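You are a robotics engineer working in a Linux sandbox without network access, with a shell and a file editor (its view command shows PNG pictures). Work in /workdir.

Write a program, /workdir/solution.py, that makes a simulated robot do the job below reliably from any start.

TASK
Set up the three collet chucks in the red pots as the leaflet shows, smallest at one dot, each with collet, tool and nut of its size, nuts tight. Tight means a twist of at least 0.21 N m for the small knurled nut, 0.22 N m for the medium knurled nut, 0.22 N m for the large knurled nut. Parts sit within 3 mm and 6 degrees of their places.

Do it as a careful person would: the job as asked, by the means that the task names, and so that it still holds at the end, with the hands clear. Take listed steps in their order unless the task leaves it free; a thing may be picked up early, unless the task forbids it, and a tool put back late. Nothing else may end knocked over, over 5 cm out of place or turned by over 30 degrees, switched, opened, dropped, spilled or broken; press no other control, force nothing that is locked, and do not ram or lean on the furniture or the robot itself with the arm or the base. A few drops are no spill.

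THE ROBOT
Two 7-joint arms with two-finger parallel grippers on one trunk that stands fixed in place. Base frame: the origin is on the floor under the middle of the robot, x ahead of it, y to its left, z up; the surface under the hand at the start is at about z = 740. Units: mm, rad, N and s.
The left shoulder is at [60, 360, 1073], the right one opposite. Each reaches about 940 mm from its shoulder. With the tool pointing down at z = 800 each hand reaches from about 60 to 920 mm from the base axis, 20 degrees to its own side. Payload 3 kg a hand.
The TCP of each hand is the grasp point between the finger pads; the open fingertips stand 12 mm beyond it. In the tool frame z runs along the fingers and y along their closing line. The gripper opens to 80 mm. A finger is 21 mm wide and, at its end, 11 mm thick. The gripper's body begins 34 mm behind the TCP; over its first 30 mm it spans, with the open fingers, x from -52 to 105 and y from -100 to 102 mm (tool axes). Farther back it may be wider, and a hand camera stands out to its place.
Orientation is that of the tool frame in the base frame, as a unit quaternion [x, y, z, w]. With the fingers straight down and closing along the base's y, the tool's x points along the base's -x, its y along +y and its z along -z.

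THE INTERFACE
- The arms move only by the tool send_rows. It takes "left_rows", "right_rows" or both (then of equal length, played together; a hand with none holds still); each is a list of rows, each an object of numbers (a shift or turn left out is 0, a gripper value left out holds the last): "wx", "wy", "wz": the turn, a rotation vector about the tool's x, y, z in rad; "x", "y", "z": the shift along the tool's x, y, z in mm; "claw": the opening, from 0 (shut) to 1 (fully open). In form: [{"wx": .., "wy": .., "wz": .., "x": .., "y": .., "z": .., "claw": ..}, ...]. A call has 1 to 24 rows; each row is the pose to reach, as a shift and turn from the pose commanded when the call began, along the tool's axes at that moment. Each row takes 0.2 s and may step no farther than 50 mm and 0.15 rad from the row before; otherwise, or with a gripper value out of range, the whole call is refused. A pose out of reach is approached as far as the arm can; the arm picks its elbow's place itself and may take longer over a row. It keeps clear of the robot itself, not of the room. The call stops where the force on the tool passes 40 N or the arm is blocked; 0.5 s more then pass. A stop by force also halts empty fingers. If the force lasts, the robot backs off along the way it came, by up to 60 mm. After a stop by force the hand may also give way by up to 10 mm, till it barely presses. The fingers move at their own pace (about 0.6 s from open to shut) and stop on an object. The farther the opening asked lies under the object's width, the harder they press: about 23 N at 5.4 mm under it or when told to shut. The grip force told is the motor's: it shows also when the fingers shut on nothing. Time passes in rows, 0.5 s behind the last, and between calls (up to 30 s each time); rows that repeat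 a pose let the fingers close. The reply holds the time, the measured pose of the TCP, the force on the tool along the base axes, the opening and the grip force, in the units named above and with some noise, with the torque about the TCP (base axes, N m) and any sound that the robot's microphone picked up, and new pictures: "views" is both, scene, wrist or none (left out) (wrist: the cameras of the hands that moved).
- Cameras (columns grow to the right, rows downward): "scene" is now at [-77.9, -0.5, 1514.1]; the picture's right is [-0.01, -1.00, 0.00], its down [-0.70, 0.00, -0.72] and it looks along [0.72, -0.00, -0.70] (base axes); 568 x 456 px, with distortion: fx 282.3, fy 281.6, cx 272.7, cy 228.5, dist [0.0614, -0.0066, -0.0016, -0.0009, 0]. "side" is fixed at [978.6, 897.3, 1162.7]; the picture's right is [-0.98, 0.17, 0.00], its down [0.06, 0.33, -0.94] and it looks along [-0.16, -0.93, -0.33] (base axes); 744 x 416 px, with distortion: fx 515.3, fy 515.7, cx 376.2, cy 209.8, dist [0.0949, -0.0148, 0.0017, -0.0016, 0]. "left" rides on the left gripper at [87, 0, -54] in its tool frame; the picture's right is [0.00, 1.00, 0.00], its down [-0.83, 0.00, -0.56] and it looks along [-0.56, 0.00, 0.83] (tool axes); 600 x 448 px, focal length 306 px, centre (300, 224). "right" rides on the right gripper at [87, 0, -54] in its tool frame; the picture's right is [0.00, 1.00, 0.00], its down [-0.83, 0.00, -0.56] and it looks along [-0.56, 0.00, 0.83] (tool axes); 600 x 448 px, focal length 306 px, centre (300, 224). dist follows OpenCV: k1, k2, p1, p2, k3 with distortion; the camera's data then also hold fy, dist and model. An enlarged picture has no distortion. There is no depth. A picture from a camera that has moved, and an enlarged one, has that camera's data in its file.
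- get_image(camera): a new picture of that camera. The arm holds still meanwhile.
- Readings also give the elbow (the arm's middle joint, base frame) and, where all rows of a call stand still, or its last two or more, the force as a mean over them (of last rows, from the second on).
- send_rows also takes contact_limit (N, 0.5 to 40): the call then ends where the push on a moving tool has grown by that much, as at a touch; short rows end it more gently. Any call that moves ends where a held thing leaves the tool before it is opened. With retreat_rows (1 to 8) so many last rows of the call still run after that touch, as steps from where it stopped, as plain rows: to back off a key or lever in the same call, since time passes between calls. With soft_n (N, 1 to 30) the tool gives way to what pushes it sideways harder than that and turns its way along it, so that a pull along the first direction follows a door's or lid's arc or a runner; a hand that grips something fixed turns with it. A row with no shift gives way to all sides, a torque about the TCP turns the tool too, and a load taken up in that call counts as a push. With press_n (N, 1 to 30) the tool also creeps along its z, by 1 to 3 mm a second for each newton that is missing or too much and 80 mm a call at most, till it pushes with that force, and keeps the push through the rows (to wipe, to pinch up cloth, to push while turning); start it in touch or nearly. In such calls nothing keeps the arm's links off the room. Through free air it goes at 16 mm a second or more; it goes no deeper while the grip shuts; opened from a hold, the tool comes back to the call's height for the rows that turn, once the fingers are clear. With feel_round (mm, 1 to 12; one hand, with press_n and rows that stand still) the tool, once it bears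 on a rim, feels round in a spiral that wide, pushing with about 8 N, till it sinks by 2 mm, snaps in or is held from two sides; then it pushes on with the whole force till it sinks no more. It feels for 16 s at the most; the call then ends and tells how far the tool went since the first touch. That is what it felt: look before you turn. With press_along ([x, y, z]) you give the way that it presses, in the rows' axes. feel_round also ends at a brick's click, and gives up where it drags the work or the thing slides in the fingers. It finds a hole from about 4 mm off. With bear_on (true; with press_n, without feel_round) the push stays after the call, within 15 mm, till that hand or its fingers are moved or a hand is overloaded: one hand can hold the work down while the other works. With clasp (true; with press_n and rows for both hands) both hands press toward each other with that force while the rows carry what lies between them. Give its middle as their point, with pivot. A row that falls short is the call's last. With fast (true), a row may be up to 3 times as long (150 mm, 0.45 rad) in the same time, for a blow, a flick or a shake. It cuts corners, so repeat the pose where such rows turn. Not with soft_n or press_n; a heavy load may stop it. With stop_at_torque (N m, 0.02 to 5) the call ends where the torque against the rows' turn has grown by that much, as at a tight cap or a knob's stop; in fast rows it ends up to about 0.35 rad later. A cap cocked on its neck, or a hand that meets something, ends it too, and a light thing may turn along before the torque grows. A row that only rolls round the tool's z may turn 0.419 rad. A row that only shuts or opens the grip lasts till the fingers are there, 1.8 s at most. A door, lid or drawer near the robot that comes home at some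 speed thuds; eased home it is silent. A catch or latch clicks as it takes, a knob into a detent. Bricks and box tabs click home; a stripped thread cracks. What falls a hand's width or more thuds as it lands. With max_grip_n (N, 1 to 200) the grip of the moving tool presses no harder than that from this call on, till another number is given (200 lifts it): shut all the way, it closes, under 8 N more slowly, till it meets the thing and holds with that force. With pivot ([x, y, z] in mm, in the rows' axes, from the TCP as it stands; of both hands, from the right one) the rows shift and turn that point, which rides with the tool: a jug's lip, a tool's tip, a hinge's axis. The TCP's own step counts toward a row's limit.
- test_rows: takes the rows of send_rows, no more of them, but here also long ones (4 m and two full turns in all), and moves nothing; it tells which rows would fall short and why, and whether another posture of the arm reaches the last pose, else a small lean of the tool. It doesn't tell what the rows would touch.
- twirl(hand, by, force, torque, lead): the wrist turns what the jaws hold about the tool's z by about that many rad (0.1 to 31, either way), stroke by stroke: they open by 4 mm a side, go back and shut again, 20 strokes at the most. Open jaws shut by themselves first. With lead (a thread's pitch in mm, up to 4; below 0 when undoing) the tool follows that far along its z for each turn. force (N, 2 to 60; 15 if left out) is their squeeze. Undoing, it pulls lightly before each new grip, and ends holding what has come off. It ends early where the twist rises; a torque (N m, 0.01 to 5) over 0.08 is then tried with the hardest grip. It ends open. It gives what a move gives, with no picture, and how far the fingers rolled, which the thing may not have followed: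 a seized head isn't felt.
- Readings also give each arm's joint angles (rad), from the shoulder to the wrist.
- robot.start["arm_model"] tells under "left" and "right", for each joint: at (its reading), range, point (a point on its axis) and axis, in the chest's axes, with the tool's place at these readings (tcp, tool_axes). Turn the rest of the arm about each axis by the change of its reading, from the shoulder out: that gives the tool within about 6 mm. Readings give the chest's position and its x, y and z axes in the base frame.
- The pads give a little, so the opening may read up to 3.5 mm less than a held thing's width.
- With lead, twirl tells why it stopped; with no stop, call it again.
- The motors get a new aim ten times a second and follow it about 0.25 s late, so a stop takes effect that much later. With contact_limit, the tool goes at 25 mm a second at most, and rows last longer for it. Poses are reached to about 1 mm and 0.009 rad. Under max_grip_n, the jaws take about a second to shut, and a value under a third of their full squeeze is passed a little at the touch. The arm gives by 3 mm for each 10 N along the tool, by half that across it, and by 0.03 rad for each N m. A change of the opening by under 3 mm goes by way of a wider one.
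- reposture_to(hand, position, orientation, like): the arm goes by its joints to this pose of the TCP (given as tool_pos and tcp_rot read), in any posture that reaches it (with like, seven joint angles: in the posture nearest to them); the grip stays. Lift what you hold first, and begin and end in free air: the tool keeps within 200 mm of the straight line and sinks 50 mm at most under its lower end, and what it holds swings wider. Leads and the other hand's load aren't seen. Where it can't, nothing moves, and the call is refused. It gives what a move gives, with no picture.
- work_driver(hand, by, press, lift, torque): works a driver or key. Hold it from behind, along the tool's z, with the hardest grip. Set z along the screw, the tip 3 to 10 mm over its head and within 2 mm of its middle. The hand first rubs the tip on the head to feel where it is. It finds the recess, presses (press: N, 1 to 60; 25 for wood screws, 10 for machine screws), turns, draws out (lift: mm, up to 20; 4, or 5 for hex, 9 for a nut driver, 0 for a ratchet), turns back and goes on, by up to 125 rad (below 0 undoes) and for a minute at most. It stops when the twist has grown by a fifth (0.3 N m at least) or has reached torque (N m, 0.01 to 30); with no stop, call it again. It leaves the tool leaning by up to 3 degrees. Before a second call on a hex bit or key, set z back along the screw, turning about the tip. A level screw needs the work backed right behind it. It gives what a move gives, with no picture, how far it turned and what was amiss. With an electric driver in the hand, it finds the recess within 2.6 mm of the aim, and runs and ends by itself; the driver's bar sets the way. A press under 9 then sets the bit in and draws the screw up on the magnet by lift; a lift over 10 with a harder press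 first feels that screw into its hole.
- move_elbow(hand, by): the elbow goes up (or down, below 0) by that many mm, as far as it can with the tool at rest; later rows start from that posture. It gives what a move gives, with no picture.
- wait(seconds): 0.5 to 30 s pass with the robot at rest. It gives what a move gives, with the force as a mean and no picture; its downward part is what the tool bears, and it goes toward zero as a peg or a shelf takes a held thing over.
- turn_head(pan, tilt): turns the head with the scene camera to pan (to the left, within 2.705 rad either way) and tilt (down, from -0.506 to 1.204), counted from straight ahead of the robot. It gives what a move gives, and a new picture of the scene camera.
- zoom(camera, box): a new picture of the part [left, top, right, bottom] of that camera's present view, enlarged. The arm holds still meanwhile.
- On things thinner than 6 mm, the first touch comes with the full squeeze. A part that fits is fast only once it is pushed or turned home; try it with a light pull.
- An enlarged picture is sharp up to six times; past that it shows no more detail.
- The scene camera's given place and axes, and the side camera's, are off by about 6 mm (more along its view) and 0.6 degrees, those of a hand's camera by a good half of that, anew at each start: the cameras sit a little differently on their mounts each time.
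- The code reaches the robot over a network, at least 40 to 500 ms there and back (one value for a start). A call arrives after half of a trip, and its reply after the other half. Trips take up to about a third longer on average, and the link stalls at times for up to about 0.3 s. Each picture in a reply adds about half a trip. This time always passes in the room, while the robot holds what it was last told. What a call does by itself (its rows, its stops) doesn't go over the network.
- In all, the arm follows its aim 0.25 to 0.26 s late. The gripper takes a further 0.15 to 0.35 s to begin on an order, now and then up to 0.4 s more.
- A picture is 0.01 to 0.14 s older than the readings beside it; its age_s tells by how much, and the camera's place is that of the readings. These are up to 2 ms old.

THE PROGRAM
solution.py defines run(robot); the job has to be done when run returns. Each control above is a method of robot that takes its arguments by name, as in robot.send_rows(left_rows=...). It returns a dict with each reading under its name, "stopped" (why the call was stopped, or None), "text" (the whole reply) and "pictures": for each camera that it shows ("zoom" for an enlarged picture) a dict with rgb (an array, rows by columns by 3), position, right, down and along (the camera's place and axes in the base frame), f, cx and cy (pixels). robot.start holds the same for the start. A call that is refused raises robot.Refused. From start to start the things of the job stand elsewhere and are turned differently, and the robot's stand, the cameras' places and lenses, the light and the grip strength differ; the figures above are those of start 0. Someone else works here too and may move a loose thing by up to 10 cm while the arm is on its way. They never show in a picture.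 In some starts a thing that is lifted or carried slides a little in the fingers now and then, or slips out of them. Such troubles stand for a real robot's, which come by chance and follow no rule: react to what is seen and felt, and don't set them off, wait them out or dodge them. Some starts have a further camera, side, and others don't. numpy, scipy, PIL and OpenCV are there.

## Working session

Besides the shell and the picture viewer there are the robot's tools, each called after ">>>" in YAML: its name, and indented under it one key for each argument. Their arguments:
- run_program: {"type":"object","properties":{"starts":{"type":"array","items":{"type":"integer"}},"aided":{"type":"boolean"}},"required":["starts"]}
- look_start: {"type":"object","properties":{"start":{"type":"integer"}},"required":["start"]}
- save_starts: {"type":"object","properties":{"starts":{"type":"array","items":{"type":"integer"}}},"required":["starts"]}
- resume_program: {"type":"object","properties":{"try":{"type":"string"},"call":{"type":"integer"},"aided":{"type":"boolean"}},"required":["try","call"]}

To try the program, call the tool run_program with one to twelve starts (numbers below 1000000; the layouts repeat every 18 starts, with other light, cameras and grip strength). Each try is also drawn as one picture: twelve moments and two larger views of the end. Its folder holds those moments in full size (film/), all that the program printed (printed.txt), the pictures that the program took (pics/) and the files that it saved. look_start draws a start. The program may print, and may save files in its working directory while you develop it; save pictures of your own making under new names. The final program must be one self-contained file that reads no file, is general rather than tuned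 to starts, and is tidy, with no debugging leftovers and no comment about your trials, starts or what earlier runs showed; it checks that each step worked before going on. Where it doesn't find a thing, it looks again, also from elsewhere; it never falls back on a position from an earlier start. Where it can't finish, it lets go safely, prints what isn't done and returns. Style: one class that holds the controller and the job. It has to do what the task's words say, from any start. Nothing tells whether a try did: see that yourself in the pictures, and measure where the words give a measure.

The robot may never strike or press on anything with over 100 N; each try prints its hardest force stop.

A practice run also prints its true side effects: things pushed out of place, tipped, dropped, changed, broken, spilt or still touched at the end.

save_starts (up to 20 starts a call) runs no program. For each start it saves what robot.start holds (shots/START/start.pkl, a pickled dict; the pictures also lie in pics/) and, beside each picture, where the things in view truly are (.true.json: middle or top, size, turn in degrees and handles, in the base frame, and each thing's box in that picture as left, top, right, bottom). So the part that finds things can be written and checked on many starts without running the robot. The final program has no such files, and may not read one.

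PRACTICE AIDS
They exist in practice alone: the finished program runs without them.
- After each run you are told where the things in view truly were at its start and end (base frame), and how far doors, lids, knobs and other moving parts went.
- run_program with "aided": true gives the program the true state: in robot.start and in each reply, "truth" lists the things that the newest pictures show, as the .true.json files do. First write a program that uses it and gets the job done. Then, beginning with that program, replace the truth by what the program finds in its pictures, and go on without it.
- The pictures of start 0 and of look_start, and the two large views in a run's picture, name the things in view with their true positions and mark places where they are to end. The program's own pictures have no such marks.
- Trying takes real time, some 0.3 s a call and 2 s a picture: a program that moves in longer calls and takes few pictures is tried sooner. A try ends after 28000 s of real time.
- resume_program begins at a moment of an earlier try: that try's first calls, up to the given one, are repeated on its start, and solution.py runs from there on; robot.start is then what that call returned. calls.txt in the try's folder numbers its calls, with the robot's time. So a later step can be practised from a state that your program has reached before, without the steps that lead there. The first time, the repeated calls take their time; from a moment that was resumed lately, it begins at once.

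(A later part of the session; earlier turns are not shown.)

```bash
cd /workdir; cat src/a_head.py src/b_init.py src/c_see.py
```

```text
"""Sets up three collet chucks in the red pots: chucks, collets, tools, then nuts, tightened.

The hand cameras survey the table and are calibrated against each other and the pots. Every part
is a solid of revolution whose outline is fitted to the edges in the pictures. Grasps and paths
are chosen on a height map of what was found. Each part is handled until it is seen in its seat.
Units are mm, rad, N and s; heights in the constants count from the table.
"""
import itertools
from types import SimpleNamespace as Record

import cv2
import numpy as np
from scipy.optimize import least_squares, linear_sum_assignment
from scipy.spatial.transform import Rotation

HANDS = {'left': 1, 'right': -1}
UP, RISE = np.array([0., 0., 1.]), np.array([0., 0., 1., 0., 0., 0.])
SIZES = ('small', 'medium', 'large')
KINDS = ('chuck', 'collet', 'tool', 'nut')

# The height map and the colour votes share this grid over the work area.
CELL, CORNER, GRID = 2., np.array([150., -760.]), (760, 530)

# Fixtures.
TABLE, TABLE_COLOUR = 740., np.array([68., 90., 120.])
POT_PITCH, POT_TOP, POT_RADIUS, POT_BORE, KEY_OFFSET, KEY_HEIGHT = 90., 63.3, 27., 16.2, 21.5, 7.
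PLATE, DOT_RADIUS, DOT_PITCH, DOT_OFFSET = (270., 85., 11.4), 5.6, 15., 34.
LEAFLET_WIDTH, LEAFLET_DEPTH, LEAFLET_HEIGHT, LEAFLET_SLOPE = 420., 193., 265., np.radians(65)
RACKS = {'chuck': Record(foot=(250., 100., 5.), block=(250., 70., 58.), floor=9., pitch=85.),
         'collet': Record(foot=(190., 38., 5.), block=(160., 38., 12.), floor=5., pitch=56.),
         'tool': Record(foot=(190., 36., 5.), block=(160., 35., 32.), floor=5., pitch=56.)}

# Parts, by size.
NOSE_RADIUS, FLANGE_RADIUS, FLANGE, CHUCK_LENGTH = (11., 12.5, 16.), 23., (50.4, 66.4), 102.4
SLOT_HALF_WIDTH, SLOT_FLOOR, CHUCK_BALANCE = 8.3, 16.1, 57.
COLLET_RADIUS, COLLET_FOOT, COLLET_LENGTH = (8.5, 10.5, 13.), (5.95, 7.45, 9.65), (27.5, 31.5, 34.)
TOOL_RADIUS, TOOL_LENGTH, TOOL_SHADE = (4., 5., 6.), (66., 70., 72.), ((5, 62), (62, 135), (34, 86))
NUT_RADIUS, NUT_LENGTH, NUT_TRAVEL, THREAD_PITCH = (14., 17., 21.), 22.5, 6., 1.5
SEAT_TOP = {'chuck': 116.4, 'collet': 126., 'tool': 164., 'nut': 136.}
# The twist that shows a nut has met its seat, and the twist aimed for: half as much again as is needed.
TWIST_FELT, TWIST_ASKED = .11, .33
# How far above its seat a part may be let go, and how deep it goes in from the first possible touch.
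EARLY = {'chuck': 1., 'collet': 5., 'tool': 5., 'nut': 1.}
ENTRY = {'chuck': lambda size: 47., 'collet': lambda size: COLLET_LENGTH[size] - 9.6,
         'tool': lambda size: TOOL_LENGTH[size] - 38., 'nut': lambda size: 50.5}
# The heights above its seat at which a part in a pot is looked for.
RISES = {'chuck': (0, 4, 7, 12), 'collet': (0, 4, 8, 14), 'tool': (0, 8, 16), 'nut': (-6, -3, 0, 4, 8)}
# How far short of its seat a part that has slid in the fingers may stop and still be in.
DROP_IN = {'chuck': 9., 'collet': 9., 'tool': 13., 'nut': 9.}
MOVE_COST, MOST_TRIES, WRING_STROKES = 3., 9, 8

# The share of an outline that must lie on edges for a part to count as seen, and as plainly standing.
SEEN, PLAIN = .28, .35
# The least length of outline that must do so, less a fifth of all in view.
LEAST_MERIT = {'chuck': 30., 'collet': 11., 'tool': 3.5, 'nut': 17.}

# The robot.
CAMERA_AT, CAMERA_PITCH, CAMERA_FOCAL = np.array([87., 0., -53.]), np.radians(34.2), 305.8
CAMERA_AXES = np.array([[0, -np.cos(CAMERA_PITCH), -np.sin(CAMERA_PITCH)], [1, 0, 0],
                        [0, -np.sin(CAMERA_PITCH), np.cos(CAMERA_PITCH)]])
PICTURE = np.array([600, 448])
PAD_HALF, PAD_AHEAD = 8.75, 3.25
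FINGER = (((-9, 9), (0, 13), (-6, 12)), ((-10.5, 10.5), (3, 20), (-15, -6)), ((-10.5, 10.5), (8, 27), (-34, -15)))
BODY = (((-22, 22), (-102, 102), (-44, -34)), ((-31, 31), (-102, 102), (-108, -44)),
        ((-52, -30), (-18, 18), (-82, -42)), ((76, 115), (-15, 15), (-86, -47)), ((30, 80), (-15, 15), (-100, -68)))
SHOULDER, UPPER_ARM, FOREARM, FOREARM_KINK = np.array([60., 360., 1073.]), 326.6, 392.8, .21
WRIST_BACK, WRIST_ASIDE, ARM_RADIUS, ELBOW_RADIUS, ELBOW_SWAY = 207., 88., 56., 92., .5
ROLL_RANGE = (-3.648, 2.077)
# Room to keep beside and under the fingers, the hand's body and the arm.
TIGHT, CLOSE = ((2, .8), (2, 1), (4, 2)), ((2, .8), (6, 2), (12, 8))
ROOMY, WIDE = ((6, .8), (14, 6), (24, 20)), ((14, 15), (24, 15), (30, 20))
YAWS = np.radians(np.arange(0, 360, 15))
# How the hand may be rolled round a lying part and skewed across it, to fit between other things.
DODGES = np.radians(list(itertools.product((0, -8, 8, -16, 16, -26, 26), (0, -10, 10, -20, 20))))
SURVEY = ((330, 380, -.3, 9), (350, 80, .1, 9), (560, 170, 1.1, 22), (600, 430, -1.57, 0),
          (740, 60, -2.6, 22), (800, 330, -2.9, 19))
SURVEY_HEIGHT, PARK = 1130., np.array([350., 520., 1080.])


def unit(v):
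    return v / np.maximum(np.linalg.norm(v, axis=-1, keepdims=True), 1e-9)


def wrap(angle, period=2 * np.pi):
    return (angle + period / 2) % period - period / 2


def turn(vector):
    return Rotation.from_rotvec(vector).as_matrix()


def heading(azimuth):
    return np.stack([np.cos(azimuth), np.sin(azimuth), np.zeros_like(azimuth)], -1)


def tilted(tilt, azimuth):
    """The axis that is tipped from the vertical by tilt toward azimuth."""
    return heading(azimuth) * np.sin(tilt) + UP * np.cos(tilt)


def attitude(angles):
    """Tool axes for a yaw, a lean of the fingers toward heading(yaw + pi), and a cant of their closing line."""
    return Rotation.from_euler('ZXY', np.asarray(angles)[..., [0, 2, 1]] + (0, 0, np.pi)).as_matrix()


def angles_of(axes):
    return np.stack([np.arctan2(-axes[..., 0, 1], axes[..., 1, 1]), np.arctan2(axes[..., 2, 0], -axes[..., 2, 2]),
                     np.arcsin(axes[..., 2, 1])], -1)


def solid(skin, hollow, circles, faint=()):
    """A solid of revolution: its outside upward, its inside downward, and its plain and faint circles.

    All are given as pairs of radius and height.
    """
    skin, section = np.array(skin, float), np.array(skin + hollow, float)
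    rings, limbs = [], []
    for r, z in (*circles, *faint):
        count, weight = int(np.clip(2.5 * r, 16, 48)), .35 if (r, z) in faint else 1.
        rings += [(r, z, a, weight * 2 * np.pi * r / count) for a in np.arange(count) * 2 * np.pi / count]
    for (r0, z0), (r1, z1) in zip(skin, skin[1:]):
        count = int(np.hypot(r1 - r0, z1 - z0) / 2.5) * (z1 - z0 > 2)
        limbs += [(r0 + (r1 - r0) * t, z0 + (z1 - z0) * t, (r1 - r0) / (z1 - z0), side, (z1 - z0) / count)
                  for t in (np.arange(count) + .5) / max(count, 1) for side in (-1, 1)]
    radius, length = section.max(0)
    filled = np.zeros((int(length * 4) + 9, int(radius * 8) + 17), np.uint8)
    for side in (-1, 1):
        cv2.fillPoly(filled, [np.round(section * (4 * side, 4) + (filled.shape[1] // 2, 4)).astype(np.int32)], 1)
    inside = cv2.erode(filled, np.ones((3, 3), np.uint8))[:, filled.shape[1] // 2:] > 0
    hull = np.vstack([(0, 0), skin, (0, length)])
    cloud = [(r * np.cos(a), r * np.sin(a), z) for p, q in zip(hull, hull[1:])
             for r, z in np.linspace(p, q, int(np.linalg.norm(q - p) / 1.4) + 2)
             for a in np.linspace(0, 2 * np.pi, int(4.5 * r) + 2)]
    return Record(rings=np.array(rings), limbs=np.array(limbs).reshape(-1, 5), inside=inside,
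                  skin=skin, cloud=np.array(cloud), radius=radius, length=length)


def box(x, y, z, step):
    """Points on the faces of a box."""
    grid = np.stack(np.meshgrid(*[np.linspace(a, b, int(np.ceil(abs(b - a) / step)) + 1) for a, b in (x, y, z)]), -1)
    points = grid.reshape(-1, 3)
    return points[((points == points.min(0)) | (points == points.max(0))).any(1)]


def placed(points, pose):
    """Points of a solid's own frame, in the frame that its pose is given in."""
    first = unit(np.cross(pose.axis, (.36, .48, .8)))
    return pose.foot + points @ np.stack([first, np.cross(pose.axis, first), pose.axis])


def shape_of(kind, size):
    nose, collet, tool = NOSE_RADIUS[size], COLLET_RADIUS[size], TOOL_RADIUS[size]
    if kind == 'chuck':
        (low, high), top, r = FLANGE, CHUCK_LENGTH, FLANGE_RADIUS
        flange = [(r, low + .6), (r, low + 6.8), (r, high - 5.2), (r, high - .7)]
        crown = [(nose, high), (nose, top - 11.2), (nose, top - .7), (nose - .9, top)]
        return solid([(8.8, 0), (15.9, low - 2), (15.9, low), *flange, *crown],
                     [(collet + .7, top), (collet, top - .7), (collet - 3, top - 22), (0, top - 22), (0, 0)],
                     [(8.8, 0), *flange, *crown, (collet, top - .7)])
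    if kind == 'collet':
        top = COLLET_LENGTH[size]
        foot, crown = (COLLET_FOOT[size], .3), [(collet, top - 1.6), (collet - 1.25, top)]
        bore = [(tool + .2, top - .8), (tool + .2, 0)]
        return solid([(foot[0] - .3, 0), foot, (collet, top - 11), *crown], [(tool + 1, top), *bore], [foot, *crown, *bore])
    if kind == 'tool':
        top, tool = TOOL_LENGTH[size], tool - .1
        tip = ([(tool, top - 2.4)], [(tool, top - 17.5), (tool, top - 8.8), (2, top - 8.6), (2, top)], [(tool, top - 5.5)])
        plain, fluted = (tip[size], []) if size == 1 else ([], tip[size])
        return solid([(tool, 0), *tip[size], (0, top)], [(0, 0)], [(tool, 0), *plain], fluted)
    r, top = NUT_RADIUS[size] - .15, NUT_LENGTH
    skin, hole = [(r - .4, 0), (r, .4), (r, top - 2.3), (r - 2.15, top)], [(tool + .85, top - .9), (tool + .85, top - 3.6)]
    return solid(skin, [(tool + 1.7, top), *hole, (nose, top - 3.6), (nose, 0)], [*skin[1:], *hole, (nose, 0)])


def grips_of(kind, size):
    """Where a part can be held: height of the pads' middle, width, and least and most slant of the hand in degrees."""
    if kind == 'chuck':
        return (85., 2 * NOSE_RADIUS[size], 0, 90), (np.mean(FLANGE), 2 * FLANGE_RADIUS, 50, 130)
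    if kind == 'collet':
        length, width = COLLET_LENGTH[size], 2 * COLLET_RADIUS[size]
        return (length - 1.5, width, 0, 100), (length - 7, width, 0, 180)
    if kind == 'tool':
        length, width = TOOL_LENGTH[size], 2 * TOOL_RADIUS[size]
        return (length - 18, width, 0, 120), (length / 2, width, 50, 130)
    return (NUT_LENGTH - .8, 2 * NUT_RADIUS[size], 0, 50), (NUT_LENGTH / 2, 2 * NUT_RADIUS[size], 0, 180)


class Trouble(Exception):
    """A step did not go as planned."""


class Fitter:
    """The controller and the job."""

    def __init__(self, robot):
        self.robot = robot
        self.state = dict(robot.start)
        self.mount, self.mount_weight = {hand: np.zeros(6) for hand in HANDS}, None
        self.table_colour = dict.fromkeys(HANDS, TABLE_COLOUR)
        self.pots, self.row, self.holes = None, 0., {}
        self.bench = self.leaflet = self.first_survey = None
        self.ground = np.zeros(GRID, np.float32)
        self.heights = self.layers = self.widened = None
        self.parts = {(kind, size): Record(kind=kind, size=size, name=f'{SIZES[size]} {kind}',
                                           shape=shape_of(kind, size), grips=grips_of(kind, size), pose=None,
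                                           first=None, done=False, doubtful=False, jammed=False, failed=[], tries=0)
                      for kind in KINDS for size in range(3)}
        self.spots, self.carrying = [], None
        wall, mouth = [(POT_RADIUS, 0), (POT_RADIUS, POT_TOP - PLATE[2])], (POT_BORE, POT_TOP - PLATE[2])
        self.pot_shape = solid(wall, [mouth, (9, 3), (0, 3), (0, 0)], [*wall, mouth])
        self.finger = np.vstack([box(*extent, 4.) for extent in FINGER])
        collar = [np.c_[radius * heading(YAWS)[:, :2], np.full(len(YAWS), -back)]
                  for radius in (45, 68, 90) for back in (108, 140)]
        self.body = np.vstack([box(*extent, 10.) for extent in BODY] + collar)
        self.bowl = np.vstack([-UP, *(tilted(tilt, YAWS[::step]) for tilt, step in ((2.5, 4), (2, 2), (1.57, 2)))])
        self.chart()

    # ---------------------------------------------------------------- pictures and outlines

    def view(self, hand, picture, gap=80., shrink=1.):
        """A picture with its camera, the pixels clear of the fingers, its colours and its field of edges.

        Colours are judged against the blue of the table, which also outlines shiny parts better than their shading.
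        """
        rgb = cv2.resize(np.ascontiguousarray(picture['rgb']), None, fx=1 / shrink, fy=1 / shrink,
                         interpolation=cv2.INTER_AREA)
        axes = Rotation.from_matrix(np.stack([picture[k] for k in ('right', 'down', 'along')], 1)).as_matrix()
        view = Record(hand=hand, picture=picture, gap=gap, rgb=rgb, told_axes=axes, f=picture['f'] / shrink,
                      told_eye=np.array(picture['position'], float),
                      centre=np.array([picture['cx'], picture['cy']]) / shrink - .5)
        x, y = np.meshgrid(*[(np.arange(n) - c) / view.f for n, c in zip(rgb.shape[1::-1], view.centre)])
        view.clear = ((y < .26) | (abs(x) < gap / 235 - .012)).astype(np.float32)
        smooth = cv2.GaussianBlur(rgb.astype(np.float32), (0, 0), .7)
        blue = (smooth[..., 2] > 1.35 * smooth[..., 0]) & (smooth[..., 2] > 35)
        if blue.mean() > .15:
            self.table_colour[hand] = np.median(smooth[blue], 0)
        view.tone = smooth * np.float32(TABLE_COLOUR / self.table_colour[hand])
        view.bare = np.clip((view.tone[..., 2] / (view.tone[..., 0] + 12) - 1.15) / .2, 0, 1)
        shading = self.edge_field(smooth, (.025 * cv2.blur(smooth.mean(2), (5, 5))) ** 2 + .5)
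        border = self.edge_field(cv2.GaussianBlur(view.bare, (0, 0), .7), .02)
        stronger = np.linalg.norm(border, axis=2) > np.linalg.norm(shading, axis=2)
        view.edges = np.dstack([np.where(stronger[..., None], border, shading), np.ones_like(view.clear)])
        view.edges *= view.clear[..., None]
        self.remount([view], self.mount)
        return view

    @staticmethod
    def edge_field(image, faint):
        """Edges as vectors at twice their normal's angle, of length near one where they stand out."""
        gx, gy = (np.atleast_3d(cv2.Sobel(image, -1, *order, scale=.125)) for order in ((1, 0), (0, 1)))
        field = np.dstack([(gx * gx - gy * gy).mean(2), 2 * (gx * gy).mean(2)])
        strength = np.linalg.norm(field, axis=2)
        return field / (cv2.dilate(strength, np.ones((5, 5), np.uint8)) + 6 * np.median(strength) + faint)[..., None]

    def remount(self, views, mount):
        """Corrects the told camera poses by the shift and turn of each hand's camera on its mount."""
        self.mount = mount
        for view in views:
            view.eye = view.told_eye + view.told_axes @ mount[view.hand][:3]
            view.axes = view.told_axes @ turn(mount[view.hand][3:])

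    @staticmethod
    def project(view, points):
        local = (points - view.eye) @ view.axes
        return view.centre + view.f * local[..., :2] / np.maximum(local[..., 2:], 1.)

    @staticmethod
    def sample(image, pixels):
        return cv2.remap(image, np.ascontiguousarray(pixels, np.float32), None, cv2.INTER_LINEAR)
< truncated lines 270-339 >

    def polish(self, views, shape, pose, freedom, reaches=(2., 1.4, 1., .8)):
        """Draws a pose onto the edges; freedom's rows are the shifts and turns allowed, at their likely size."""
        start, amount = pose, np.zeros(len(freedom))
        pivot = start.foot + start.axis * shape.length * .7
        for reach in np.repeat(reaches, 2):
            matrix, vector = np.eye(len(freedom)), -amount
            for view in views:
                points, tangents = self.outline(view, shape, pose)
                if len(points):
                    offset, gradient, weight = self.misfits(view, points, tangents, reach)
                    jacobian = np.c_[gradient, np.cross(points - pivot, gradient)] @ freedom.T
                    matrix += jacobian.T @ (jacobian * weight[:, None])
                    vector += jacobian.T @ (offset * weight)
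            amount = amount + np.linalg.solve(matrix, vector)
            twist = amount @ freedom
            rotation = turn(twist[3:])
            pose = Record(foot=pivot + twist[:3] + rotation @ (start.foot - pivot), axis=rotation @ start.axis)
        found, total = self.support(views, lambda view: self.outline(view, shape, pose))
        pose.match, pose.merit = found[0] / total[0], (found[0] - .2 * total[0]) / len(views)
        return pose

    # ---------------------------------------------------------------- calibration and fixtures

    def match_features(self, views):
        """Sets the camera mounts so that rays to the same spots meet."""
        rays, marks = [], []
        for view in views:
            spots, described = cv2.SIFT_create(0, 3, .01, 10, 1.6, True).detectAndCompute(
                cv2.cvtColor(view.rgb, cv2.COLOR_RGB2GRAY), view.clear.astype(np.uint8))
            rays.append(np.c_[(np.array([s.pt for s in spots]) - view.centre) / view.f, np.ones(len(spots))])
            marks.append(np.sqrt(described / described.sum(1, keepdims=True)))
        pairs = []
        for i, j in itertools.combinations(range(len(views)), 2):
            planes = unit(np.cross(views[j].eye - views[i].eye, rays[i] @ views[i].axes.T))
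            alike = (marks[i] @ marks[j].T) * (abs(planes @ views[j].axes @ rays[j].T) < .04)
            partner, (second, first) = alike.argmax(1), np.sort(alike, 1)[:, -2:].T
            sure = (alike.argmax(0)[partner] == np.arange(len(partner))) & (first > .9)
            pairs += [(i, j, *rays[i][k], *rays[j][partner[k]])
                      for k in np.flatnonzero(sure & (1 - first < .55 * (1 - second)))]
        pairs, scale = np.array(pairs), np.repeat([1., .002], 3)
        one, other = pairs[:, :2].astype(int).T

        def meet(x):
            self.remount(views, dict(zip(HANDS, x.reshape(2, 6) * scale)))
            eyes, axes = np.array([view.eye for view in views]), np.array([view.axes for view in views])
            a, b = np.einsum('nij,nj->ni', axes[one], pairs[:, 2:5]), np.einsum('nij,nj->ni', axes[other], pairs[:, 5:])
            base, normal = eyes[other] - eyes[one], np.cross(a, b)
            s, t = ((np.cross(base, v) * normal).sum(1) / (normal ** 2).sum(1) for v in (b, a))
            return (base * unit(normal)).sum(1) * CAMERA_FOCAL / np.hypot(s, t), eyes[one] + a * s[:, None], s

        x = np.zeros(12)
        _, spots, depth = meet(x)
        keep = (depth > 60) & (abs(spots[:, 2] - TABLE - 130) < 170)
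        for tolerance in (2., .6, .25):
            fit = least_squares(lambda x: np.r_[meet(x)[0][keep], .03 * x], x, loss='cauchy', f_scale=tolerance)
            x = fit.x
        self.mount_weight = fit.jac.T @ fit.jac / np.outer(np.tile(scale, 2), np.tile(scale, 2))
        meet(x)

    @staticmethod
    def paint(views):
        """Marks the colours in wide views."""
        for view in views:
            r, g, b = np.moveaxis(view.tone, 2, 0)
            blue = (b > 1.45 * r) & (b > 1.16 * g) & (g > 1.12 * r) & (b > 45)
            red = r > 1.7 * g
            view.colour = {'blue': blue, 'other': ~blue, 'red': red & (r > 30), 'gold': (g > 1.25 * b) & ~red & (r > 35),
                           'dark': (np.maximum(r, b) < 95) & (b < 1.45 * r) & (r < 1.2 * b)}

    def cover(self, view, things):
        """The pixels that some solids fill, each given as its shape and its pose."""
        mask = np.zeros(view.clear.shape, np.uint8)
        for shape, pose in things:
            points = placed(shape.cloud[::5], pose)
            if ((points - view.eye) @ view.axes[:, 2] > 20).all():
                cv2.fillConvexPoly(mask, cv2.convexHull(self.project(view, points).round().astype(np.int32)), 1)
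        return cv2.dilate(mask, np.ones((3, 3), np.uint8)) > 0

    def mark_changes(self, views):
        """Marks what has come since the first survey, and blanks out the things whose places are known."""
        known = [(self.pot_shape, self.pot_pose(place)) for place in self.pots]
        known += [(part.shape, part.pose) for part in self.parts.values() if part.pose]
        gone = [(part.shape, part.first) for part in self.parts.values()
                if part.first and (part.pose or self.ground[self.cells(part.first.foot)])]
        self.remount(self.first_survey, self.mount)
        for view, old in zip(views, self.first_survey):
            warp = self.plane(view, 0) @ np.linalg.inv(self.plane(old, 0))
            before, near = cv2.warpPerspective(old.tone, warp, old.clear.shape[::-1]), np.ones((3, 3), np.uint8)
            change = np.maximum(view.tone - cv2.dilate(before, near), cv2.erode(before, near) - view.tone).max(2)
            shadow = np.where(before[..., 2] > 1.3 * before[..., 0], .14, .3) * before.max(2) + 3
            view.colour['new'] = (change > shadow) & ~view.colour['blue'] & ~self.cover(view, gone)
            view.clear = view.clear * ~self.cover(view, known)

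    @staticmethod
    def plane(view, height):
        """The homography from the grid at a height over the table to a picture."""
        lens = np.array([[view.f, 0, view.centre[0]], [0, view.f, view.centre[1]], [0, 0, 1]])
        return lens @ view.axes.T @ np.c_[np.eye(3)[:, :2] * CELL, np.r_[CORNER, TABLE + height] - view.eye]

    def vote(self, views, colour, height):
        """For each cell at a height over the table: the share of the views that show a colour there."""
        votes = sum(cv2.warpPerspective(np.dstack([view.colour[colour] * view.clear, view.clear]),
                                        self.plane(view, height), GRID[::-1],
                                        flags=cv2.INTER_LINEAR | cv2.WARP_INVERSE_MAP) for view in views)
        return votes[..., 0] / np.maximum(votes[..., 1], 2.5)

    @staticmethod
    def peaks(image, radius, least):
        """The places where a map, averaged over a disc, is highest; the best come first."""
        disc = cv2.getStructuringElement(cv2.MORPH_ELLIPSE, (2 * round(radius / CELL) + 1,) * 2)
        mean = cv2.GaussianBlur(cv2.filter2D(image.astype(np.float32), -1, disc / disc.sum()), (0, 0), 1)
        rows, columns = np.nonzero((mean > least) & (mean >= cv2.dilate(mean, disc)))
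        order = np.argsort(-mean[rows, columns])
        return CORNER + CELL * np.c_[columns, rows][order]

    def find_pots(self, views):
        spots = self.peaks(self.vote(views, 'red', POT_TOP - 20) ** 2, POT_RADIUS, .3)[:8]
        rows = [(np.linalg.norm(a + c - 2 * b) + abs(np.linalg.norm(c - a) - 2 * POT_PITCH), a, b, c)
                for a, b, c in itertools.permutations(spots, 3)]
        error, *pots = min(rows, key=lambda row: row[0], default=(np.inf,))
        if error > 25:
            raise Trouble('the pots were not found')
        self.pots = np.array([self.polish(views, self.pot_shape, self.pot_pose(pot), 5 * np.eye(6)[:2],
                                          (4., 2., 1.)).foot[:2] for pot in pots])

    def read_dots(self, views):
        """Puts the pots in the order of the dots on the plate beside them."""
        along, across = heading(self.row), heading(self.row + np.pi / 2)
        rim, tangents = DOT_RADIUS * heading(YAWS), heading(YAWS + np.pi / 2)

        def seen(pot, count, side):
            middle = self.pot_pose(self.pots[pot]).foot + across * DOT_OFFSET * side
            points = np.vstack([middle + along * DOT_PITCH * (dot - (count - 1) / 2) + rim for dot in range(count)])
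            return self.support(views, lambda view: (points, np.tile(tangents, (count, 1))))[0][0]

        marks = {key: seen(*key) for key in itertools.product(range(3), (1, 2, 3), (-1, 1))}
        order, _ = max(itertools.product(itertools.permutations(range(3)), (-1, 1)),
                       key=lambda way: sum(marks[pot, count, way[1]] for count, pot in enumerate(way[0], 1)))
        self.pots = self.pots[list(order)]

    def refine_mounts(self, views):
        """Fits the camera mounts and the pots' places together to the pots' edges."""
        prior = np.concatenate([self.mount[hand] for hand in HANDS])
        self.heights = np.where(self.heights > POT_TOP + 1, self.heights, 0)
        for reach in (3., 3., 2., 1.5, 1., 1., .8, .8):
            mounts = np.concatenate([self.mount[hand] for hand in HANDS])
            matrix, vector = np.eye(18) * 1e-3, np.zeros(18)
            matrix[:12, :12] += self.mount_weight
            vector[:12] = self.mount_weight @ (prior - mounts)
            for view, (pot, place) in itertools.product(views, enumerate(self.pots)):
                points, tangents = self.outline(view, self.pot_shape, self.pot_pose(place))
                offset, gradient, weight = self.misfits(view, points, tangents, reach)
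                jacobian, first = np.zeros((len(points), 18)), 6 * list(HANDS).index(view.hand)
                jacobian[:, first:first + 6] = -np.c_[gradient @ view.axes,
                                                      np.cross(points - view.eye, gradient) @ view.axes]
                jacobian[:, 12 + 2 * pot:14 + 2 * pot] = gradient[:, :2]
                matrix += jacobian.T @ (jacobian * weight[:, None])
                vector += jacobian.T @ (offset * weight)
            step = np.linalg.solve(matrix, vector)
            self.remount(views, dict(zip(HANDS, (mounts + step[:12]).reshape(2, 6))))
            self.pots = self.pots + step[12:].reshape(3, 2)
        self.row = np.arctan2(*(self.pots[2] - self.pots[0])[::-1])

    def pot_pose(self, place):
        return Record(foot=np.r_[place, TABLE + PLATE[2]], axis=UP)

    def find_rectangle(self, image, length, width, band, open_back=False):
        """Where a filled rectangle stands out best from a clear band round it (or round its front half)."""
        u, v, band, span = *np.round(np.array([length / 2, width / 2, band]) / CELL).astype(int), 300
        inner, outer = (u, v, 0 if open_back else v), (u + band, v + band, 0 if open_back else v + band)

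        def best(yaw):
            axes = turn(UP * yaw)[:2, :2]
            origin = (self.pots[1] - CORNER) / CELL - axes @ (span, span)
            turned = cv2.warpAffine(image, np.c_[axes, origin], (2 * span, 2 * span),
                                    flags=cv2.INTER_LINEAR | cv2.WARP_INVERSE_MAP)
            sums = [cv2.boxFilter(turned, -1, (2 * a + 1, b + c + 1), anchor=(a, b), normalize=False)
                    for a, b, c in (inner, outer)]
            areas = [float((2 * a + 1) * (b + c + 1)) for a, b, c in (inner, outer)]
            _, score, _, cell = cv2.minMaxLoc(sums[0] / areas[0] - (sums[1] - sums[0]) / (areas[1] - areas[0]))
            return Record(score=score, yaw=yaw, at=CORNER + CELL * (origin + axes @ cell))

        rough = max(map(best, np.radians(np.arange(0, 360 if open_back else 180, 4))), key=lambda r: r.score)
        return max(map(best, rough.yaw + np.radians(np.arange(-3, 3.1, .5))), key=lambda r: r.score)

    @staticmethod
    def local(place):
        """The grid's coordinates along and across something that stands at place.at, turned by place.yaw."""
        y, x = np.ogrid[:GRID[0], :GRID[1]]
        x, y = CORNER[0] + CELL * x - place.at[0], CORNER[1] + CELL * y - place.at[1]
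        return x * np.cos(place.yaw) + y * np.sin(place.yaw), y * np.cos(place.yaw) - x * np.sin(place.yaw)

    def footprint(self, place, length, width):
        u, v = self.local(place)
        return (abs(u) <= length / 2) & (abs(v) <= width / 2)

    def find_fixtures(self, views):
        """The table's extent, the leaflet's stand and the racks, as a map of heights."""
        blue = cv2.morphologyEx((self.vote(views, 'blue', 0) > .6).astype(np.uint8), cv2.MORPH_OPEN, np.ones((9, 9)))
        self.bench = cv2.fillConvexPoly(np.zeros(GRID, np.uint8), cv2.convexHull(cv2.findNonZero(blue)), 1) > 0
        taken = self.vote(views, 'other', 3) ** 3
        stand = self.find_rectangle(taken, LEAFLET_WIDTH, LEAFLET_DEPTH, 16, open_back=True)
        if heading(stand.yaw + np.pi / 2)[:2] @ (stand.at - self.pots[1]) < 0:
            stand.yaw += np.pi
        depth = self.local(stand)[1] + LEAFLET_DEPTH / 2
        self.leaflet = self.footprint(stand, LEAFLET_WIDTH + 4, LEAFLET_DEPTH + 4)
        self.ground = np.float32(self.leaflet * np.clip((depth + 4) * np.tan(LEAFLET_SLOPE), 1, LEAFLET_HEIGHT))
        plate = self.footprint(Record(at=self.pots.mean(0), yaw=self.row), *PLATE[:2])
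        self.ground[plate] = PLATE[2]
        taken[self.leaflet | plate | ~self.bench] = 0
        places = []
        for rack in RACKS.values():
            places.append(self.find_rectangle(taken, *rack.foot[:2], 8))
            taken[self.footprint(places[-1], *rack.foot[:2])] = 0
        if min(place.score for place in places + [stand]) < .4:
            raise Trouble('the racks and the leaflet were not all found')

        def top_edges(rack, place):
            along, across = heading(place.yaw), heading(place.yaw + np.pi / 2)
            points = [np.r_[place.at, TABLE + rack.block[2]] + along * u + across * side * rack.block[1] / 2
                      for u in np.linspace(-.45, .45, 20) * rack.block[0] for side in (-1, 1)]
            found, total = self.support(views, lambda view: (np.array(points), np.tile(along, (40, 1))),
                                        across * np.arange(-2, 2.1, .5)[:, None])
            return (found / total).max()

        places = max((places, [places[0], places[2], places[1]]),
                     key=lambda way: sum(map(top_edges, RACKS.values(), way)))
        for (kind, rack), place in zip(RACKS.items(), places):
            self.holes[kind] = place.at + heading(place.yaw)[:2] * rack.pitch * np.array([[-1], [0], [1]])
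            for length, width, height in (rack.foot, rack.block):
                self.ground[self.footprint(place, length, width)] = height
        for place in self.pots:
            u, v = self.local(Record(at=place, yaw=self.row))
            self.ground[np.hypot(u, v) <= POT_RADIUS] = POT_TOP
            self.ground[(abs(u) < 8) & (abs(abs(v) - KEY_OFFSET) < 4.5)] = POT_TOP + KEY_HEIGHT
```

```bash
cd /workdir; sed -n 50,125p src/c_see.py; cat src/d_parts.py
```

```text
    @staticmethod
    def sample(image, pixels):
        return cv2.remap(image, np.ascontiguousarray(pixels, np.float32), None, cv2.INTER_LINEAR)

    @staticmethod
    def unhidden(shape, points, eye):
        """Which points on the solid the eye sees, all in the solid's own frame."""
        probes = points[:, None] + unit(eye - points)[:, None] * np.geomspace(.8, shape.length, 16)[:, None]
        rows = np.clip(probes[..., 2] * 4 + 4.5, 0, shape.inside.shape[0] - 1).astype(int)
        columns = np.minimum(np.hypot(probes[..., 0], probes[..., 1]) * 4 + .5, shape.inside.shape[1] - 1)
        return ~shape.inside[rows, columns.astype(int)].any(1)

    def outline(self, view, shape, pose):
        """The visible rims and limbs of a solid: points, and tangents as long as the share of each."""
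        sight = view.eye - pose.foot
        rise = sight @ pose.axis
        toward = unit(sight - rise * pose.axis + 1e-6)
        frame, away = np.stack([toward, np.cross(pose.axis, toward), pose.axis]), sight @ toward
        r, z, angle, share = shape.rings.T
        c, s = np.cos(angle), np.sin(angle)
        points, tangents = [np.c_[r * c, r * s, z]], [np.c_[-s, c, 0 * c] * share[:, None]]
        r, z, slope, side, share = shape.limbs.T
        c = (r + (rise - z) * slope) / max(away, 1e-3)
        s, exists = side * np.sqrt(np.maximum(1 - c * c, 0)), abs(c) < 1
        points = np.vstack(points + [np.c_[r * c, r * s, z][exists]])
        tangents = np.vstack(tangents + [(np.c_[slope * c, slope * s, 1 + 0 * c] * share[:, None])[exists]])
        seen = self.unhidden(shape, points, np.array([away, 0, rise]))
        points, tangents = pose.foot + points[seen] @ frame, tangents[seen] @ frame
        seen = self.in_sight(points, view.eye)
        return points[seen], tangents[seen]

    def in_sight(self, points, eye):
        """Which points are not hidden from an eye by the things on the height map."""
        probes = points[..., None, :] + unit(eye - points)[..., None, :] * np.geomspace(2, 120, 10)[:, None]
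        return (probes[..., 2] > TABLE + self.heights[self.cells(probes)] - 1).all(-1)

    def trace(self, view, points, tangents):
        """Pixels, normals and lengths (in mm across the line of sight) of a drawn outline."""
        pixels = self.project(view, points)
        along = self.project(view, points + .1 * tangents) - pixels
        sight = unit(points - view.eye)
        return pixels, unit(along)[:, ::-1] * (1, -1), np.linalg.norm(np.cross(tangents, sight), axis=1)

    def support(self, views, draw, shifts=np.zeros((1, 3))):
        """For each shift of an outline: the length of it that lies on edges, and the length in view."""
        found, total = np.zeros(len(shifts)), np.full(len(shifts), 1e-6)
        for view in views:
            points, tangents = draw(view)
            if len(points):
                pixels, normal, length = self.trace(view, points, tangents)
                middle = points.mean(0)
                moved = self.project(view, middle + shifts) - self.project(view, middle)
                field = self.sample(view.edges, pixels + moved[:, None])
                doubled = np.c_[normal[:, 0] ** 2 - normal[:, 1] ** 2, 2 * normal[:, 0] * normal[:, 1]]
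                found += field[..., 0] @ (doubled[:, 0] * length) + field[..., 1] @ (doubled[:, 1] * length)
                total += field[..., 2] @ length
        return found, total

    def misfits(self, view, points, tangents, reach):
        """Distances in pixels to the nearest edges, their change per mm of motion, and their weights."""
        pixels, normal, length = self.trace(view, points, tangents)
        steps = np.arange(-np.ceil(2 * reach + 1), np.ceil(2 * reach + 1) + 1)
        field = self.sample(view.edges, pixels[:, None] + steps[:, None] * normal[:, None])
        nx, ny = normal[:, :1], normal[:, 1:]
        response = field[..., 0] * (nx * nx - ny * ny) + field[..., 1] * 2 * nx * ny
        before, at, after = response[:, :-2], response[:, 1:-1], response[:, 2:]
        offset = steps[1:-1] + (after - before) / np.maximum(2 * (2 * at - before - after), 1e-6)
        merit = np.where((at > before) & (at >= after) & (at > .15), at / (1 + (offset / reach) ** 2) ** 2, 0)
        best = np.arange(len(points)), merit.argmax(1)
        depth = (points - view.eye) @ view.axes[:, 2]
        slant = ((pixels - view.centre) * normal).sum(1) / view.f
        gradient = (np.c_[normal, -slant] @ view.axes.T) * (view.f / depth)[:, None]
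        return np.where(merit[best] > 0, offset[best], 0), gradient, merit[best] * length

    def polish(self, views, shape, pose, freedom, reaches=(2., 1.4, 1., .8)):
        """Draws a pose onto the edges; freedom's rows are the shifts and turns allowed, at their likely size."""
    # ---------------------------------------------------------------- finding parts

    @staticmethod
    def cells(points):
        cell = np.round((points[..., :2] - CORNER) / CELL).astype(int)
        return np.clip(cell[..., 1], 0, GRID[0] - 1), np.clip(cell[..., 0], 0, GRID[1] - 1)

    @staticmethod
    def middle(part, pose=None):
        pose = pose or part.pose
        return pose.foot + pose.axis * (np.mean(FLANGE) if part.kind == 'chuck' else part.shape.length / 2)

    @staticmethod
    def lying_tilt(part):
        """The tilt at which a part lies on a level surface."""
        (r, z), tilts = part.shape.skin.T, np.radians(np.arange(70, 90.1, .5))[:, None]
        return tilts[(np.cos(tilts) * (part.shape.length * .45 - z) + np.sin(tilts) * r).max(1).argmin(), 0]

    def rest_pose(self, part, place, height, tilt=0., azimuth=0.):
        """The pose with the part's middle over a place and its lowest point at a height."""
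        r, z = part.shape.skin.T
        pose = Record(foot=np.zeros(3), axis=tilted(tilt, azimuth))
        pose.foot = np.r_[place[:2] - self.middle(part, pose)[:2],
                          TABLE + height - (z * np.cos(tilt) - r * np.sin(tilt)).min()]
        return pose

    def scan(self, views, part, poses, spread, step):
        """Slides each pose over the table to where it meets the most edges; the best come first."""
        steps = np.arange(-spread, spread + .1, step)
        shifts, tried = np.array([(x, y, 0) for x in steps for y in steps]), []
        for pose in poses:
            found, total = self.support(views, lambda view: self.outline(view, part.shape, pose), shifts)
            merit = found - .15 * total
            tried.append(Record(foot=pose.foot + shifts[merit.argmax()], axis=pose.axis, merit=merit.max()))
        return sorted(tried, key=lambda pose: -pose.merit)

    def settle(self, stages, part, pose, rests=True):
        """Polishes a pose from coarse views to fine; one that rests leaves its rest only if that fits better."""
        loose, upright, free = np.diag([4, 4, 4, .1, .1, .1]), abs(pose.axis[2]) > .99, pose
        for views in stages:
            pose = self.polish(views, part.shape, pose, loose[[0, 1, 5]], (1.6, 1.))
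            free = self.polish(views, part.shape, free, loose, (1.6, 1.))
        if part.kind == 'tool' and upright:
            return pose
        moved = np.linalg.norm(free.axis - pose.axis) > .025 or abs(free.foot[2] - pose.foot[2]) > 1.2
        if free.match > pose.match + rests * (.04 if upright else .02) and (moved or not rests):
            pose = free
        if part.kind == 'tool':
            # A straight edge of a fixture fits a lying tool too, but goes on beyond its ends.
            found, total = self.support(stages[-1], lambda view: self.outline(view, part.shape, pose),
                                        pose.axis * part.shape.length * np.array([[-.6], [.6]]))
            ends = np.clip(2.5 * (1 - (found / total).max() / max(pose.match, .01)), 0, 1)
            pose.match, pose.merit = pose.match * ends, pose.merit - abs(pose.merit) * (1 - ends)
        return pose

    def credible(self, views, part, pose):
        """Whether a fit has edges enough and the colour of its part, not that of the table or a white fixture."""
        points, colours = placed(part.shape.cloud[::3] * (.8, .8, 1), pose), np.zeros((1, 4))
        for view in views:
            seen = self.sample(np.dstack([view.tone, view.bare]), self.project(view, points)[None])[0]
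            colours = np.vstack([colours, seen[self.in_sight(points, view.eye)]])
        red, green, blue, _ = np.median(colours, 0)
        darkest, brightest = TOOL_SHADE[part.size] if part.kind == 'tool' else (0, 255)
        white = green > 100 and red * 1.02 > blue > red * .8 and pose.axis[2] < .8
        return (pose.match > SEEN and pose.merit > LEAST_MERIT[part.kind] and colours[:, 3].mean() < .3 and
                darkest < green < brightest and not white and (red > 1.3 * blue) == (part.kind == 'collet'))

    def floors(self, kind, place):
        """The heights on which a part near a place may rest, the likeliest first."""
        around = place + np.linspace(0, 14, 8)[:, None, None] * heading(YAWS)[:, :2]
        levels, counts = np.unique(self.ground[self.cells(around)], return_counts=True)
        in_rack = kind in RACKS and np.linalg.norm(self.holes[kind] - place, axis=1).min() < 10
        return ([RACKS[kind].floor] if in_rack else []) + list(map(float, levels[np.argsort(-counts)[:2]]))

    def upright_fits(self, stages, part, place):
        """Poses near a place in which a part stands on either end, or sits in a pot."""
        tilts = (0, np.pi)[:1 + (part.kind in ('collet', 'nut'))]
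        in_pot = np.linalg.norm(self.pots - place, axis=1).min() < 12
        heights = SEAT_TOP[part.kind] - part.shape.length + np.array(RISES[part.kind])
        poses = [self.rest_pose(part, place, height, tilt)
                 for height in (heights if in_pot else self.floors(part.kind, place)) for tilt in tilts]
        if not in_pot:
            poses = self.scan(stages[0], part, poses, 18, 1.5)[:2] + self.scan(stages[1], part, poses[:len(tilts)], 6, 1)
        return [self.settle(stages[1:], part, pose, not in_pot) for pose in self.scan(stages[1], part, poses, 2, .8)[:2]]

    def lying_fits(self, stages, parts, place, lengthwise):
        """For each of some parts of one kind, poses near a place in which it lies or leans."""
        kind = parts[0].kind
        model, found = self.parts[kind, round(np.mean([part.size for part in parts]))], [[] for _ in parts]
        azimuths = np.radians(np.arange(0, 360, 4 if kind == 'tool' else 8))
        if lengthwise is not None:
            azimuths = azimuths[abs(wrap(azimuths - lengthwise, np.pi)) < .25]
        for height in self.floors(kind, place)[:2]:
            poses = [self.rest_pose(model, place, height, self.lying_tilt(model) - raised, azimuth)
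                     for raised in (0, .25, .5, .75)[:4 if kind == 'chuck' else 2] for azimuth in azimuths]
            rough = [(self.middle(model, pose), np.arccos(pose.axis[2]) - self.lying_tilt(model),
                      np.arctan2(pose.axis[1], pose.axis[0])) for pose in self.scan(stages[0], model, poses, 18, 1.8)[:4]]
            for middle, tilt, azimuth in rough + [(rough[0][0], -rough[0][1], rough[0][2] + np.pi)]:
                for part, fits in zip(parts, found):
                    pose = self.rest_pose(part, middle, height, tilt + self.lying_tilt(part), azimuth)
                    fits.append(self.settle(stages, part, self.scan(stages[0], part, [pose], 5, 1)[0]))
        return found

    def identify(self, stages, parts, place, lengthwise=None):
        """For each of some parts of one kind, its best pose near a place, if any; lengthwise hints at its azimuth."""
        found = [[pose for pose in self.upright_fits(stages, part, place) if self.credible(stages[0], part, pose)]
                 for part in parts]
        in_hole = np.linalg.norm(np.vstack([self.pots, self.holes['tool']]) - place, axis=1).min() < 10
        standing = lengthwise is None and any(pose.match > PLAIN for poses in found for pose in poses)
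        if not standing and not (parts[0].kind == 'tool' and in_hole):
            for part, poses, more in zip(parts, found, self.lying_fits(stages, parts, place, lengthwise)):
                poses += [pose for pose in more if self.credible(stages[0], part, pose)]
        return [max(poses, key=lambda pose: pose.merit, default=None) for poses in found]

    def find_slots(self, views, part, pose):
        """The azimuth of the slots in the flange of a standing chuck: where their edges show and the rims do not."""
        half, steps = SLOT_HALF_WIDTH, (np.arange(6)[:, None] + .5) / 6
        mouth, arc = np.sqrt(FLANGE_RADIUS ** 2 - half ** 2), np.linspace(-.28, .28, 6)
        corners = np.array([(mouth, -half, 0), (SLOT_FLOOR, -half, 0), (SLOT_FLOOR, half, 0), (mouth, half, 0)])
        lines = [(a + UP * z, b + UP * z) for z in FLANGE for a, b in zip(corners, corners[1:])]
        lines += [(corner + UP * FLANGE[0], corner + UP * FLANGE[1]) for corner in corners[::3]]
        notch = np.vstack([a + (b - a) * steps for a, b in lines]), np.repeat([(b - a) / 6 for a, b in lines], 6, 0)
        rims = (np.vstack([FLANGE_RADIUS * heading(arc) + UP * z for z in np.add(FLANGE, (.6, -.7))]),
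                2.7 * np.tile(heading(arc + np.pi / 2), (2, 1)))
        upright = turn(np.cross(UP, pose.axis))

        def found(azimuth, points, tangents):
            def draw(view):
                eye = (view.eye - pose.foot) @ frame
                top = points * (1, 1, 0) + UP * np.maximum(points[:, 2:], FLANGE[1])
                seen = self.unhidden(part.shape, top, eye) & ((points[:, 2] > FLANGE[1] - 1) | (eye[0] > abs(eye[1])))
                return pose.foot + points[seen] @ frame.T, tangents[seen] @ frame.T

            length = 0
            for frame in (upright @ turn(UP * azimuth), upright @ turn(UP * (azimuth + np.pi))):
                on_edges, total = self.support(views, draw)
                length += on_edges[0] - .15 * total[0]
            return length

        azimuths = np.radians(np.arange(0, 180, 1.5))
        score = np.array([found(azimuth, *notch) - found(azimuth, *rims) for azimuth in azimuths])
        near = azimuths[score.argmax()] + np.radians(np.arange(-3, 3.1, .25))
        return near[np.convolve([found(azimuth, *notch) for azimuth in near], np.hanning(9), 'same').argmax()]

    def snap(self, hand, box=None):
        """A picture from a hand at rest, whole or enlarged, its camera placed by the reading of the TCP."""
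        self.call('wait', seconds=.5)
        reply = self.call('zoom', camera=hand, box=box) if box else self.call('get_image', camera=hand)
        picture = dict(reply['pictures']['zoom' if box else hand])
        axes = np.stack([picture[key] for key in ('right', 'down', 'along')], 1)
        picture['position'] = self.tool(hand)[0] + axes @ (CAMERA_AT @ CAMERA_AXES)
        return picture

    def survey(self):
        """Wide pictures of the table from both hands."""
        views = []
        for hand in HANDS:
            self.go(hand, self.stance(hand) + RISE * max(PARK[2] - self.stance(hand)[2], 0))
        for hand, side in HANDS.items():
            for x, y, yaw, lean in SURVEY:
                angles = yaw * side, np.radians(lean), 0
                self.travel(hand, np.r_[(x, y * side, SURVEY_HEIGHT) - attitude(angles) @ CAMERA_AT, angles], gap=80)
                views.append(self.view(hand, self.snap(hand)))
        self.paint(views)
        return views

    def spot(self, kind, place, height, lengthwise=None):
        part = self.parts[kind, 1]
        return Record(kind=kind, place=place, lengthwise=lengthwise, shape=part.shape,
                      pose=self.rest_pose(part, place, height))

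    def find_spots(self, views):
        """Notes where the colours say that parts may be, the likeliest of each kind first."""
        free = (cv2.erode(self.bench.astype(np.uint8), np.ones((15, 15), np.uint8)) > 0) & ~self.leaflet
        table = free & (self.ground == 0)
        seeds = [('chuck', self.peaks(self.vote(views, 'dark', 26) * table, 18, .3)),
                 ('chuck', self.peaks(self.vote(views, 'dark', 62) * free * (self.ground != PLATE[2]), 20, .45)),
                 ('collet', self.peaks(self.vote(views, 'gold', 16) * free, 7, .35)),
                 ('tool', self.holes['tool']),
                 ('nut', self.peaks(self.vote(views, 'dark', 14) * table, 13, .5))]
        self.spots = []
        self.chart()
        spots = []
        for kind, places in seeds:
            for place in [] if all(self.parts[kind, size].pose for size in range(3)) else places:
                floor = RACKS[kind].floor if kind in RACKS and self.ground[self.cells(place)] > PLATE[2] else 0
                spot = self.spot(kind, place, floor)
                fits = [(self.scan(views, part, [self.rest_pose(part, place, floor)], 4.5, 1.5)[0], part.shape)
                        for part in self.parts.values() if part.kind == kind]
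                spot.pose, spot.shape = max(fits, key=lambda fit: fit[0].merit)
                spots.append(spot)
        standing = [spot for spot in spots if spot.pose.merit > 0]
        spots = sorted(standing, key=lambda spot: -spot.pose.merit) + [
            spot for spot in spots if all(np.linalg.norm(spot.place - other.place) > 20 for other in standing)]
        self.spots = [spot for spot in spots if not self.explained(spot)]
        self.chart()

    def new_spots(self, views, kind):
        """The places, other than those of known parts, where something has come since the first survey."""
        votes = np.max([self.vote(views, 'new', height) * (abs(self.ground + 8 - height) < 9)
                        for height in (5, 14, 20, 38, 64)], 0) * (self.bench & ~self.leaflet)
        joined = cv2.morphologyEx((votes > .42).astype(np.uint8), cv2.MORPH_CLOSE, np.ones((3, 3), np.uint8))
        count, labels = cv2.connectedComponents(joined)
        weights, spots = np.bincount(labels.ravel(), votes.ravel(), count) * (np.arange(count) > 0), []
        for label in np.argsort(-weights)[:min((weights > 8).sum(), 4)]:
            points = CORNER + CELL * np.argwhere(labels == label)[:, ::-1]
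            spread, axes = np.linalg.eigh(np.cov(points.T))
            slender = kind == 'tool' and spread[1] > 5 * spread[0]
            spots.append(self.spot(kind, points.mean(0), np.median(self.ground[labels == label]),
                                   np.arctan2(axes[1, 1], axes[0, 1]) if slender else None))
        return spots

    def explained(self, spot):
        """Whether a known part stands or lies at a spot, other than a seated one that may carry what is sought."""
        for part in self.parts.values():
            if part.pose and not (part.done and part.kind != spot.kind):
                offset, axis = spot.place - part.pose.foot[:2], part.pose.axis[:2]
                along = np.clip(offset @ axis / max(axis @ axis, 1e-6), 0, part.shape.length)
                if np.linalg.norm(offset - along * axis) < part.shape.radius + 3:
                    return True
        return False

    def vantage(self, spot, slant, hands=HANDS, unlike=(), distances=(190., 270.)):
        """A hand and a stance from which its camera sees a spot at a slant, best from a new direction."""
        yaw, lean, distance = (a.ravel() for a in np.meshgrid(YAWS, (0, .3, -.25), distances))
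        eyes = spot + distance[:, None] * tilted(slant, yaw + np.pi)
        ring = spot + 12 * heading(YAWS[::3])
        cost = abs(lean) * 2 + (distance - distances[0]) / 60 + sum(1 + np.cos(yaw - other) for other in unlike)
        cost += 6 * (1 - np.array([self.in_sight(ring, eye).mean() for eye in eyes]))
        cost[abs(slant + lean - CAMERA_PITCH + .16) > .32] = np.inf
        angles, choices = np.c_[yaw, lean, 0 * yaw], []
        for hand in hands:
            stances = np.c_[eyes - attitude(angles) @ CAMERA_AT, angles]
            total = cost + self.strain(hand, stances)
            away = abs(stances - self.stance(hand))
            total += away[:, 3] * .5 + np.linalg.norm(away[:, :3], axis=1) / 400 + self.parked(hand)
            total[self.headroom(hand, stances, 80., WIDE) < 0] = np.inf
            choices += [(total[i], hand, stances[i]) for i in np.flatnonzero(np.isfinite(total))]
        for _, hand, stance in sorted(choices, key=lambda choice: choice[0])[:8]:
            if self.reachable(hand, stance):
                return hand, stance
        raise Trouble('no place to look from')

    def shoot(self, hand, spot, extent):
        """An enlarged picture round a spot, as views from coarse to fine."""
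        place, axes = self.tool(hand)
        *across, depth = ((spot - place) @ axes - CAMERA_AT) @ CAMERA_AXES
        pixel = np.array(across) * CAMERA_FOCAL / depth + PICTURE / 2
        half = PICTURE / 2 * np.clip(extent * CAMERA_FOCAL / depth / (PICTURE[1] / 2), 1 / 6, 1)
        pixel = np.clip(pixel, half, PICTURE - half)
        picture = self.snap(hand, [round(v) for v in (*pixel - half, *pixel + half)])
        return [self.view(hand, picture, self.state[f'{hand}_finger_gap'], max(picture['f'] / depth / density, 1))
                for density in (.8, 1.6, 3.4)]

    def inspect(self, spot, parts, lengthwise=None):
        """Looks closely at a spot from two sides, and gives the shots and the best pose there for each part."""
        self.chart(parts[0] if len(parts) == 1 else None)
        shots, yaws = [], []
        for slant in (.7, .25):
            hand, stance = self.vantage(spot, slant, unlike=yaws)
            self.travel(hand, stance, gap=80)
            shots.append(self.shoot(hand, spot, parts[-1].shape.length * .55 + 22))
            yaws.append(stance[3])
        return shots, self.identify(list(zip(*shots)), parts, spot[:2], lengthwise)

    def calibrate(self):
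        """Surveys the table, sets the cameras right and finds the fixtures."""
        views = self.first_survey = self.survey()
        self.match_features(views)
        self.find_pots(views)
        self.refine_mounts(views)
        self.find_fixtures(views)
        self.find_spots(views)
        close = []
        for hand in reversed(HANDS):
            yaws = []
            for slant in (.7, .25, .7, .25):
                hand, stance = self.vantage(np.r_[self.pots[1], TABLE + POT_TOP + 15], slant, [hand], yaws)
                self.travel(hand, stance)
                close.append(self.shoot(hand, np.r_[self.pots[1], TABLE + POT_TOP / 2], 115)[-1])
                yaws.append(stance[3])
        self.refine_mounts(views + close)
        self.read_dots(close)

    def accept(self, part, pose, shots):
        part.pose, part.first, part.doubtful, pose.slots = pose, part.first or pose, False, None
        if part.kind == 'chuck' and pose.axis[2] > .99:
            pose.slots = self.find_slots([shot[-1] for shot in shots], part, pose)

    def try_spots(self, kind, spots):
        """Inspects spots until all parts of a kind are known, sharing the sizes out among what is seen."""
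        parts = [part for part in self.parts.values() if part.kind == kind and not part.done]
        known, sightings, worth, shares = [part.pose for part in parts], [], [], []
        for spot in spots:
            if all(part.pose for part in parts) or self.explained(spot):
                continue
            try:
                sightings.append(self.inspect(np.r_[spot.place, self.middle(parts[0], spot.pose)[2]], parts, spot.lengthwise))
            except Trouble as trouble:
                print(f'{trouble}; looking at the next place')
                continue
            worth.append([pose.merit if pose and (pose.match > PLAIN or not before) else 0
                          for pose, before in zip(sightings[-1][1], known)])
            shares = [(i, j) for i, j in zip(*linear_sum_assignment(worth, maximize=True)) if worth[i][j] > 0]
            for j, part in enumerate(parts):
                part.pose = next((sightings[i][1][j] for i, share in shares if share == j), known[j])
        for i, j in shares:
            self.accept(parts[j], sightings[i][1][j], sightings[i][0])
        self.spots = [spot for spot in self.spots if spot.kind != kind and not self.explained(spot)]

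    def look_again(self, part):
        """Inspects a part where it is thought to be; it is lost if it is not seen there."""
        shots, (pose,) = self.inspect(self.middle(part), [part])
        if pose:
            self.accept(part, pose, shots)
        else:
            part.pose = None

    def search(self, kind):
        """Finds the lost parts of a kind, with a new survey if the noted spots do not hold them."""
        parts = [part for part in self.parts.values() if part.kind == kind]
        self.try_spots(kind, [spot for spot in self.spots if spot.kind == kind])
        if not all(part.pose for part in parts):
            views = self.survey()
            self.mark_changes(views)
            self.find_spots(views)
            pots = [self.spot(kind, self.pots[part.size], SEAT_TOP[kind] - part.shape.length)
                    for part in sorted(parts, key=lambda part: bool(part.pose))]
            self.try_spots(kind, self.new_spots(views, kind) + [spot for spot in self.spots if spot.kind == kind] + pots)
```

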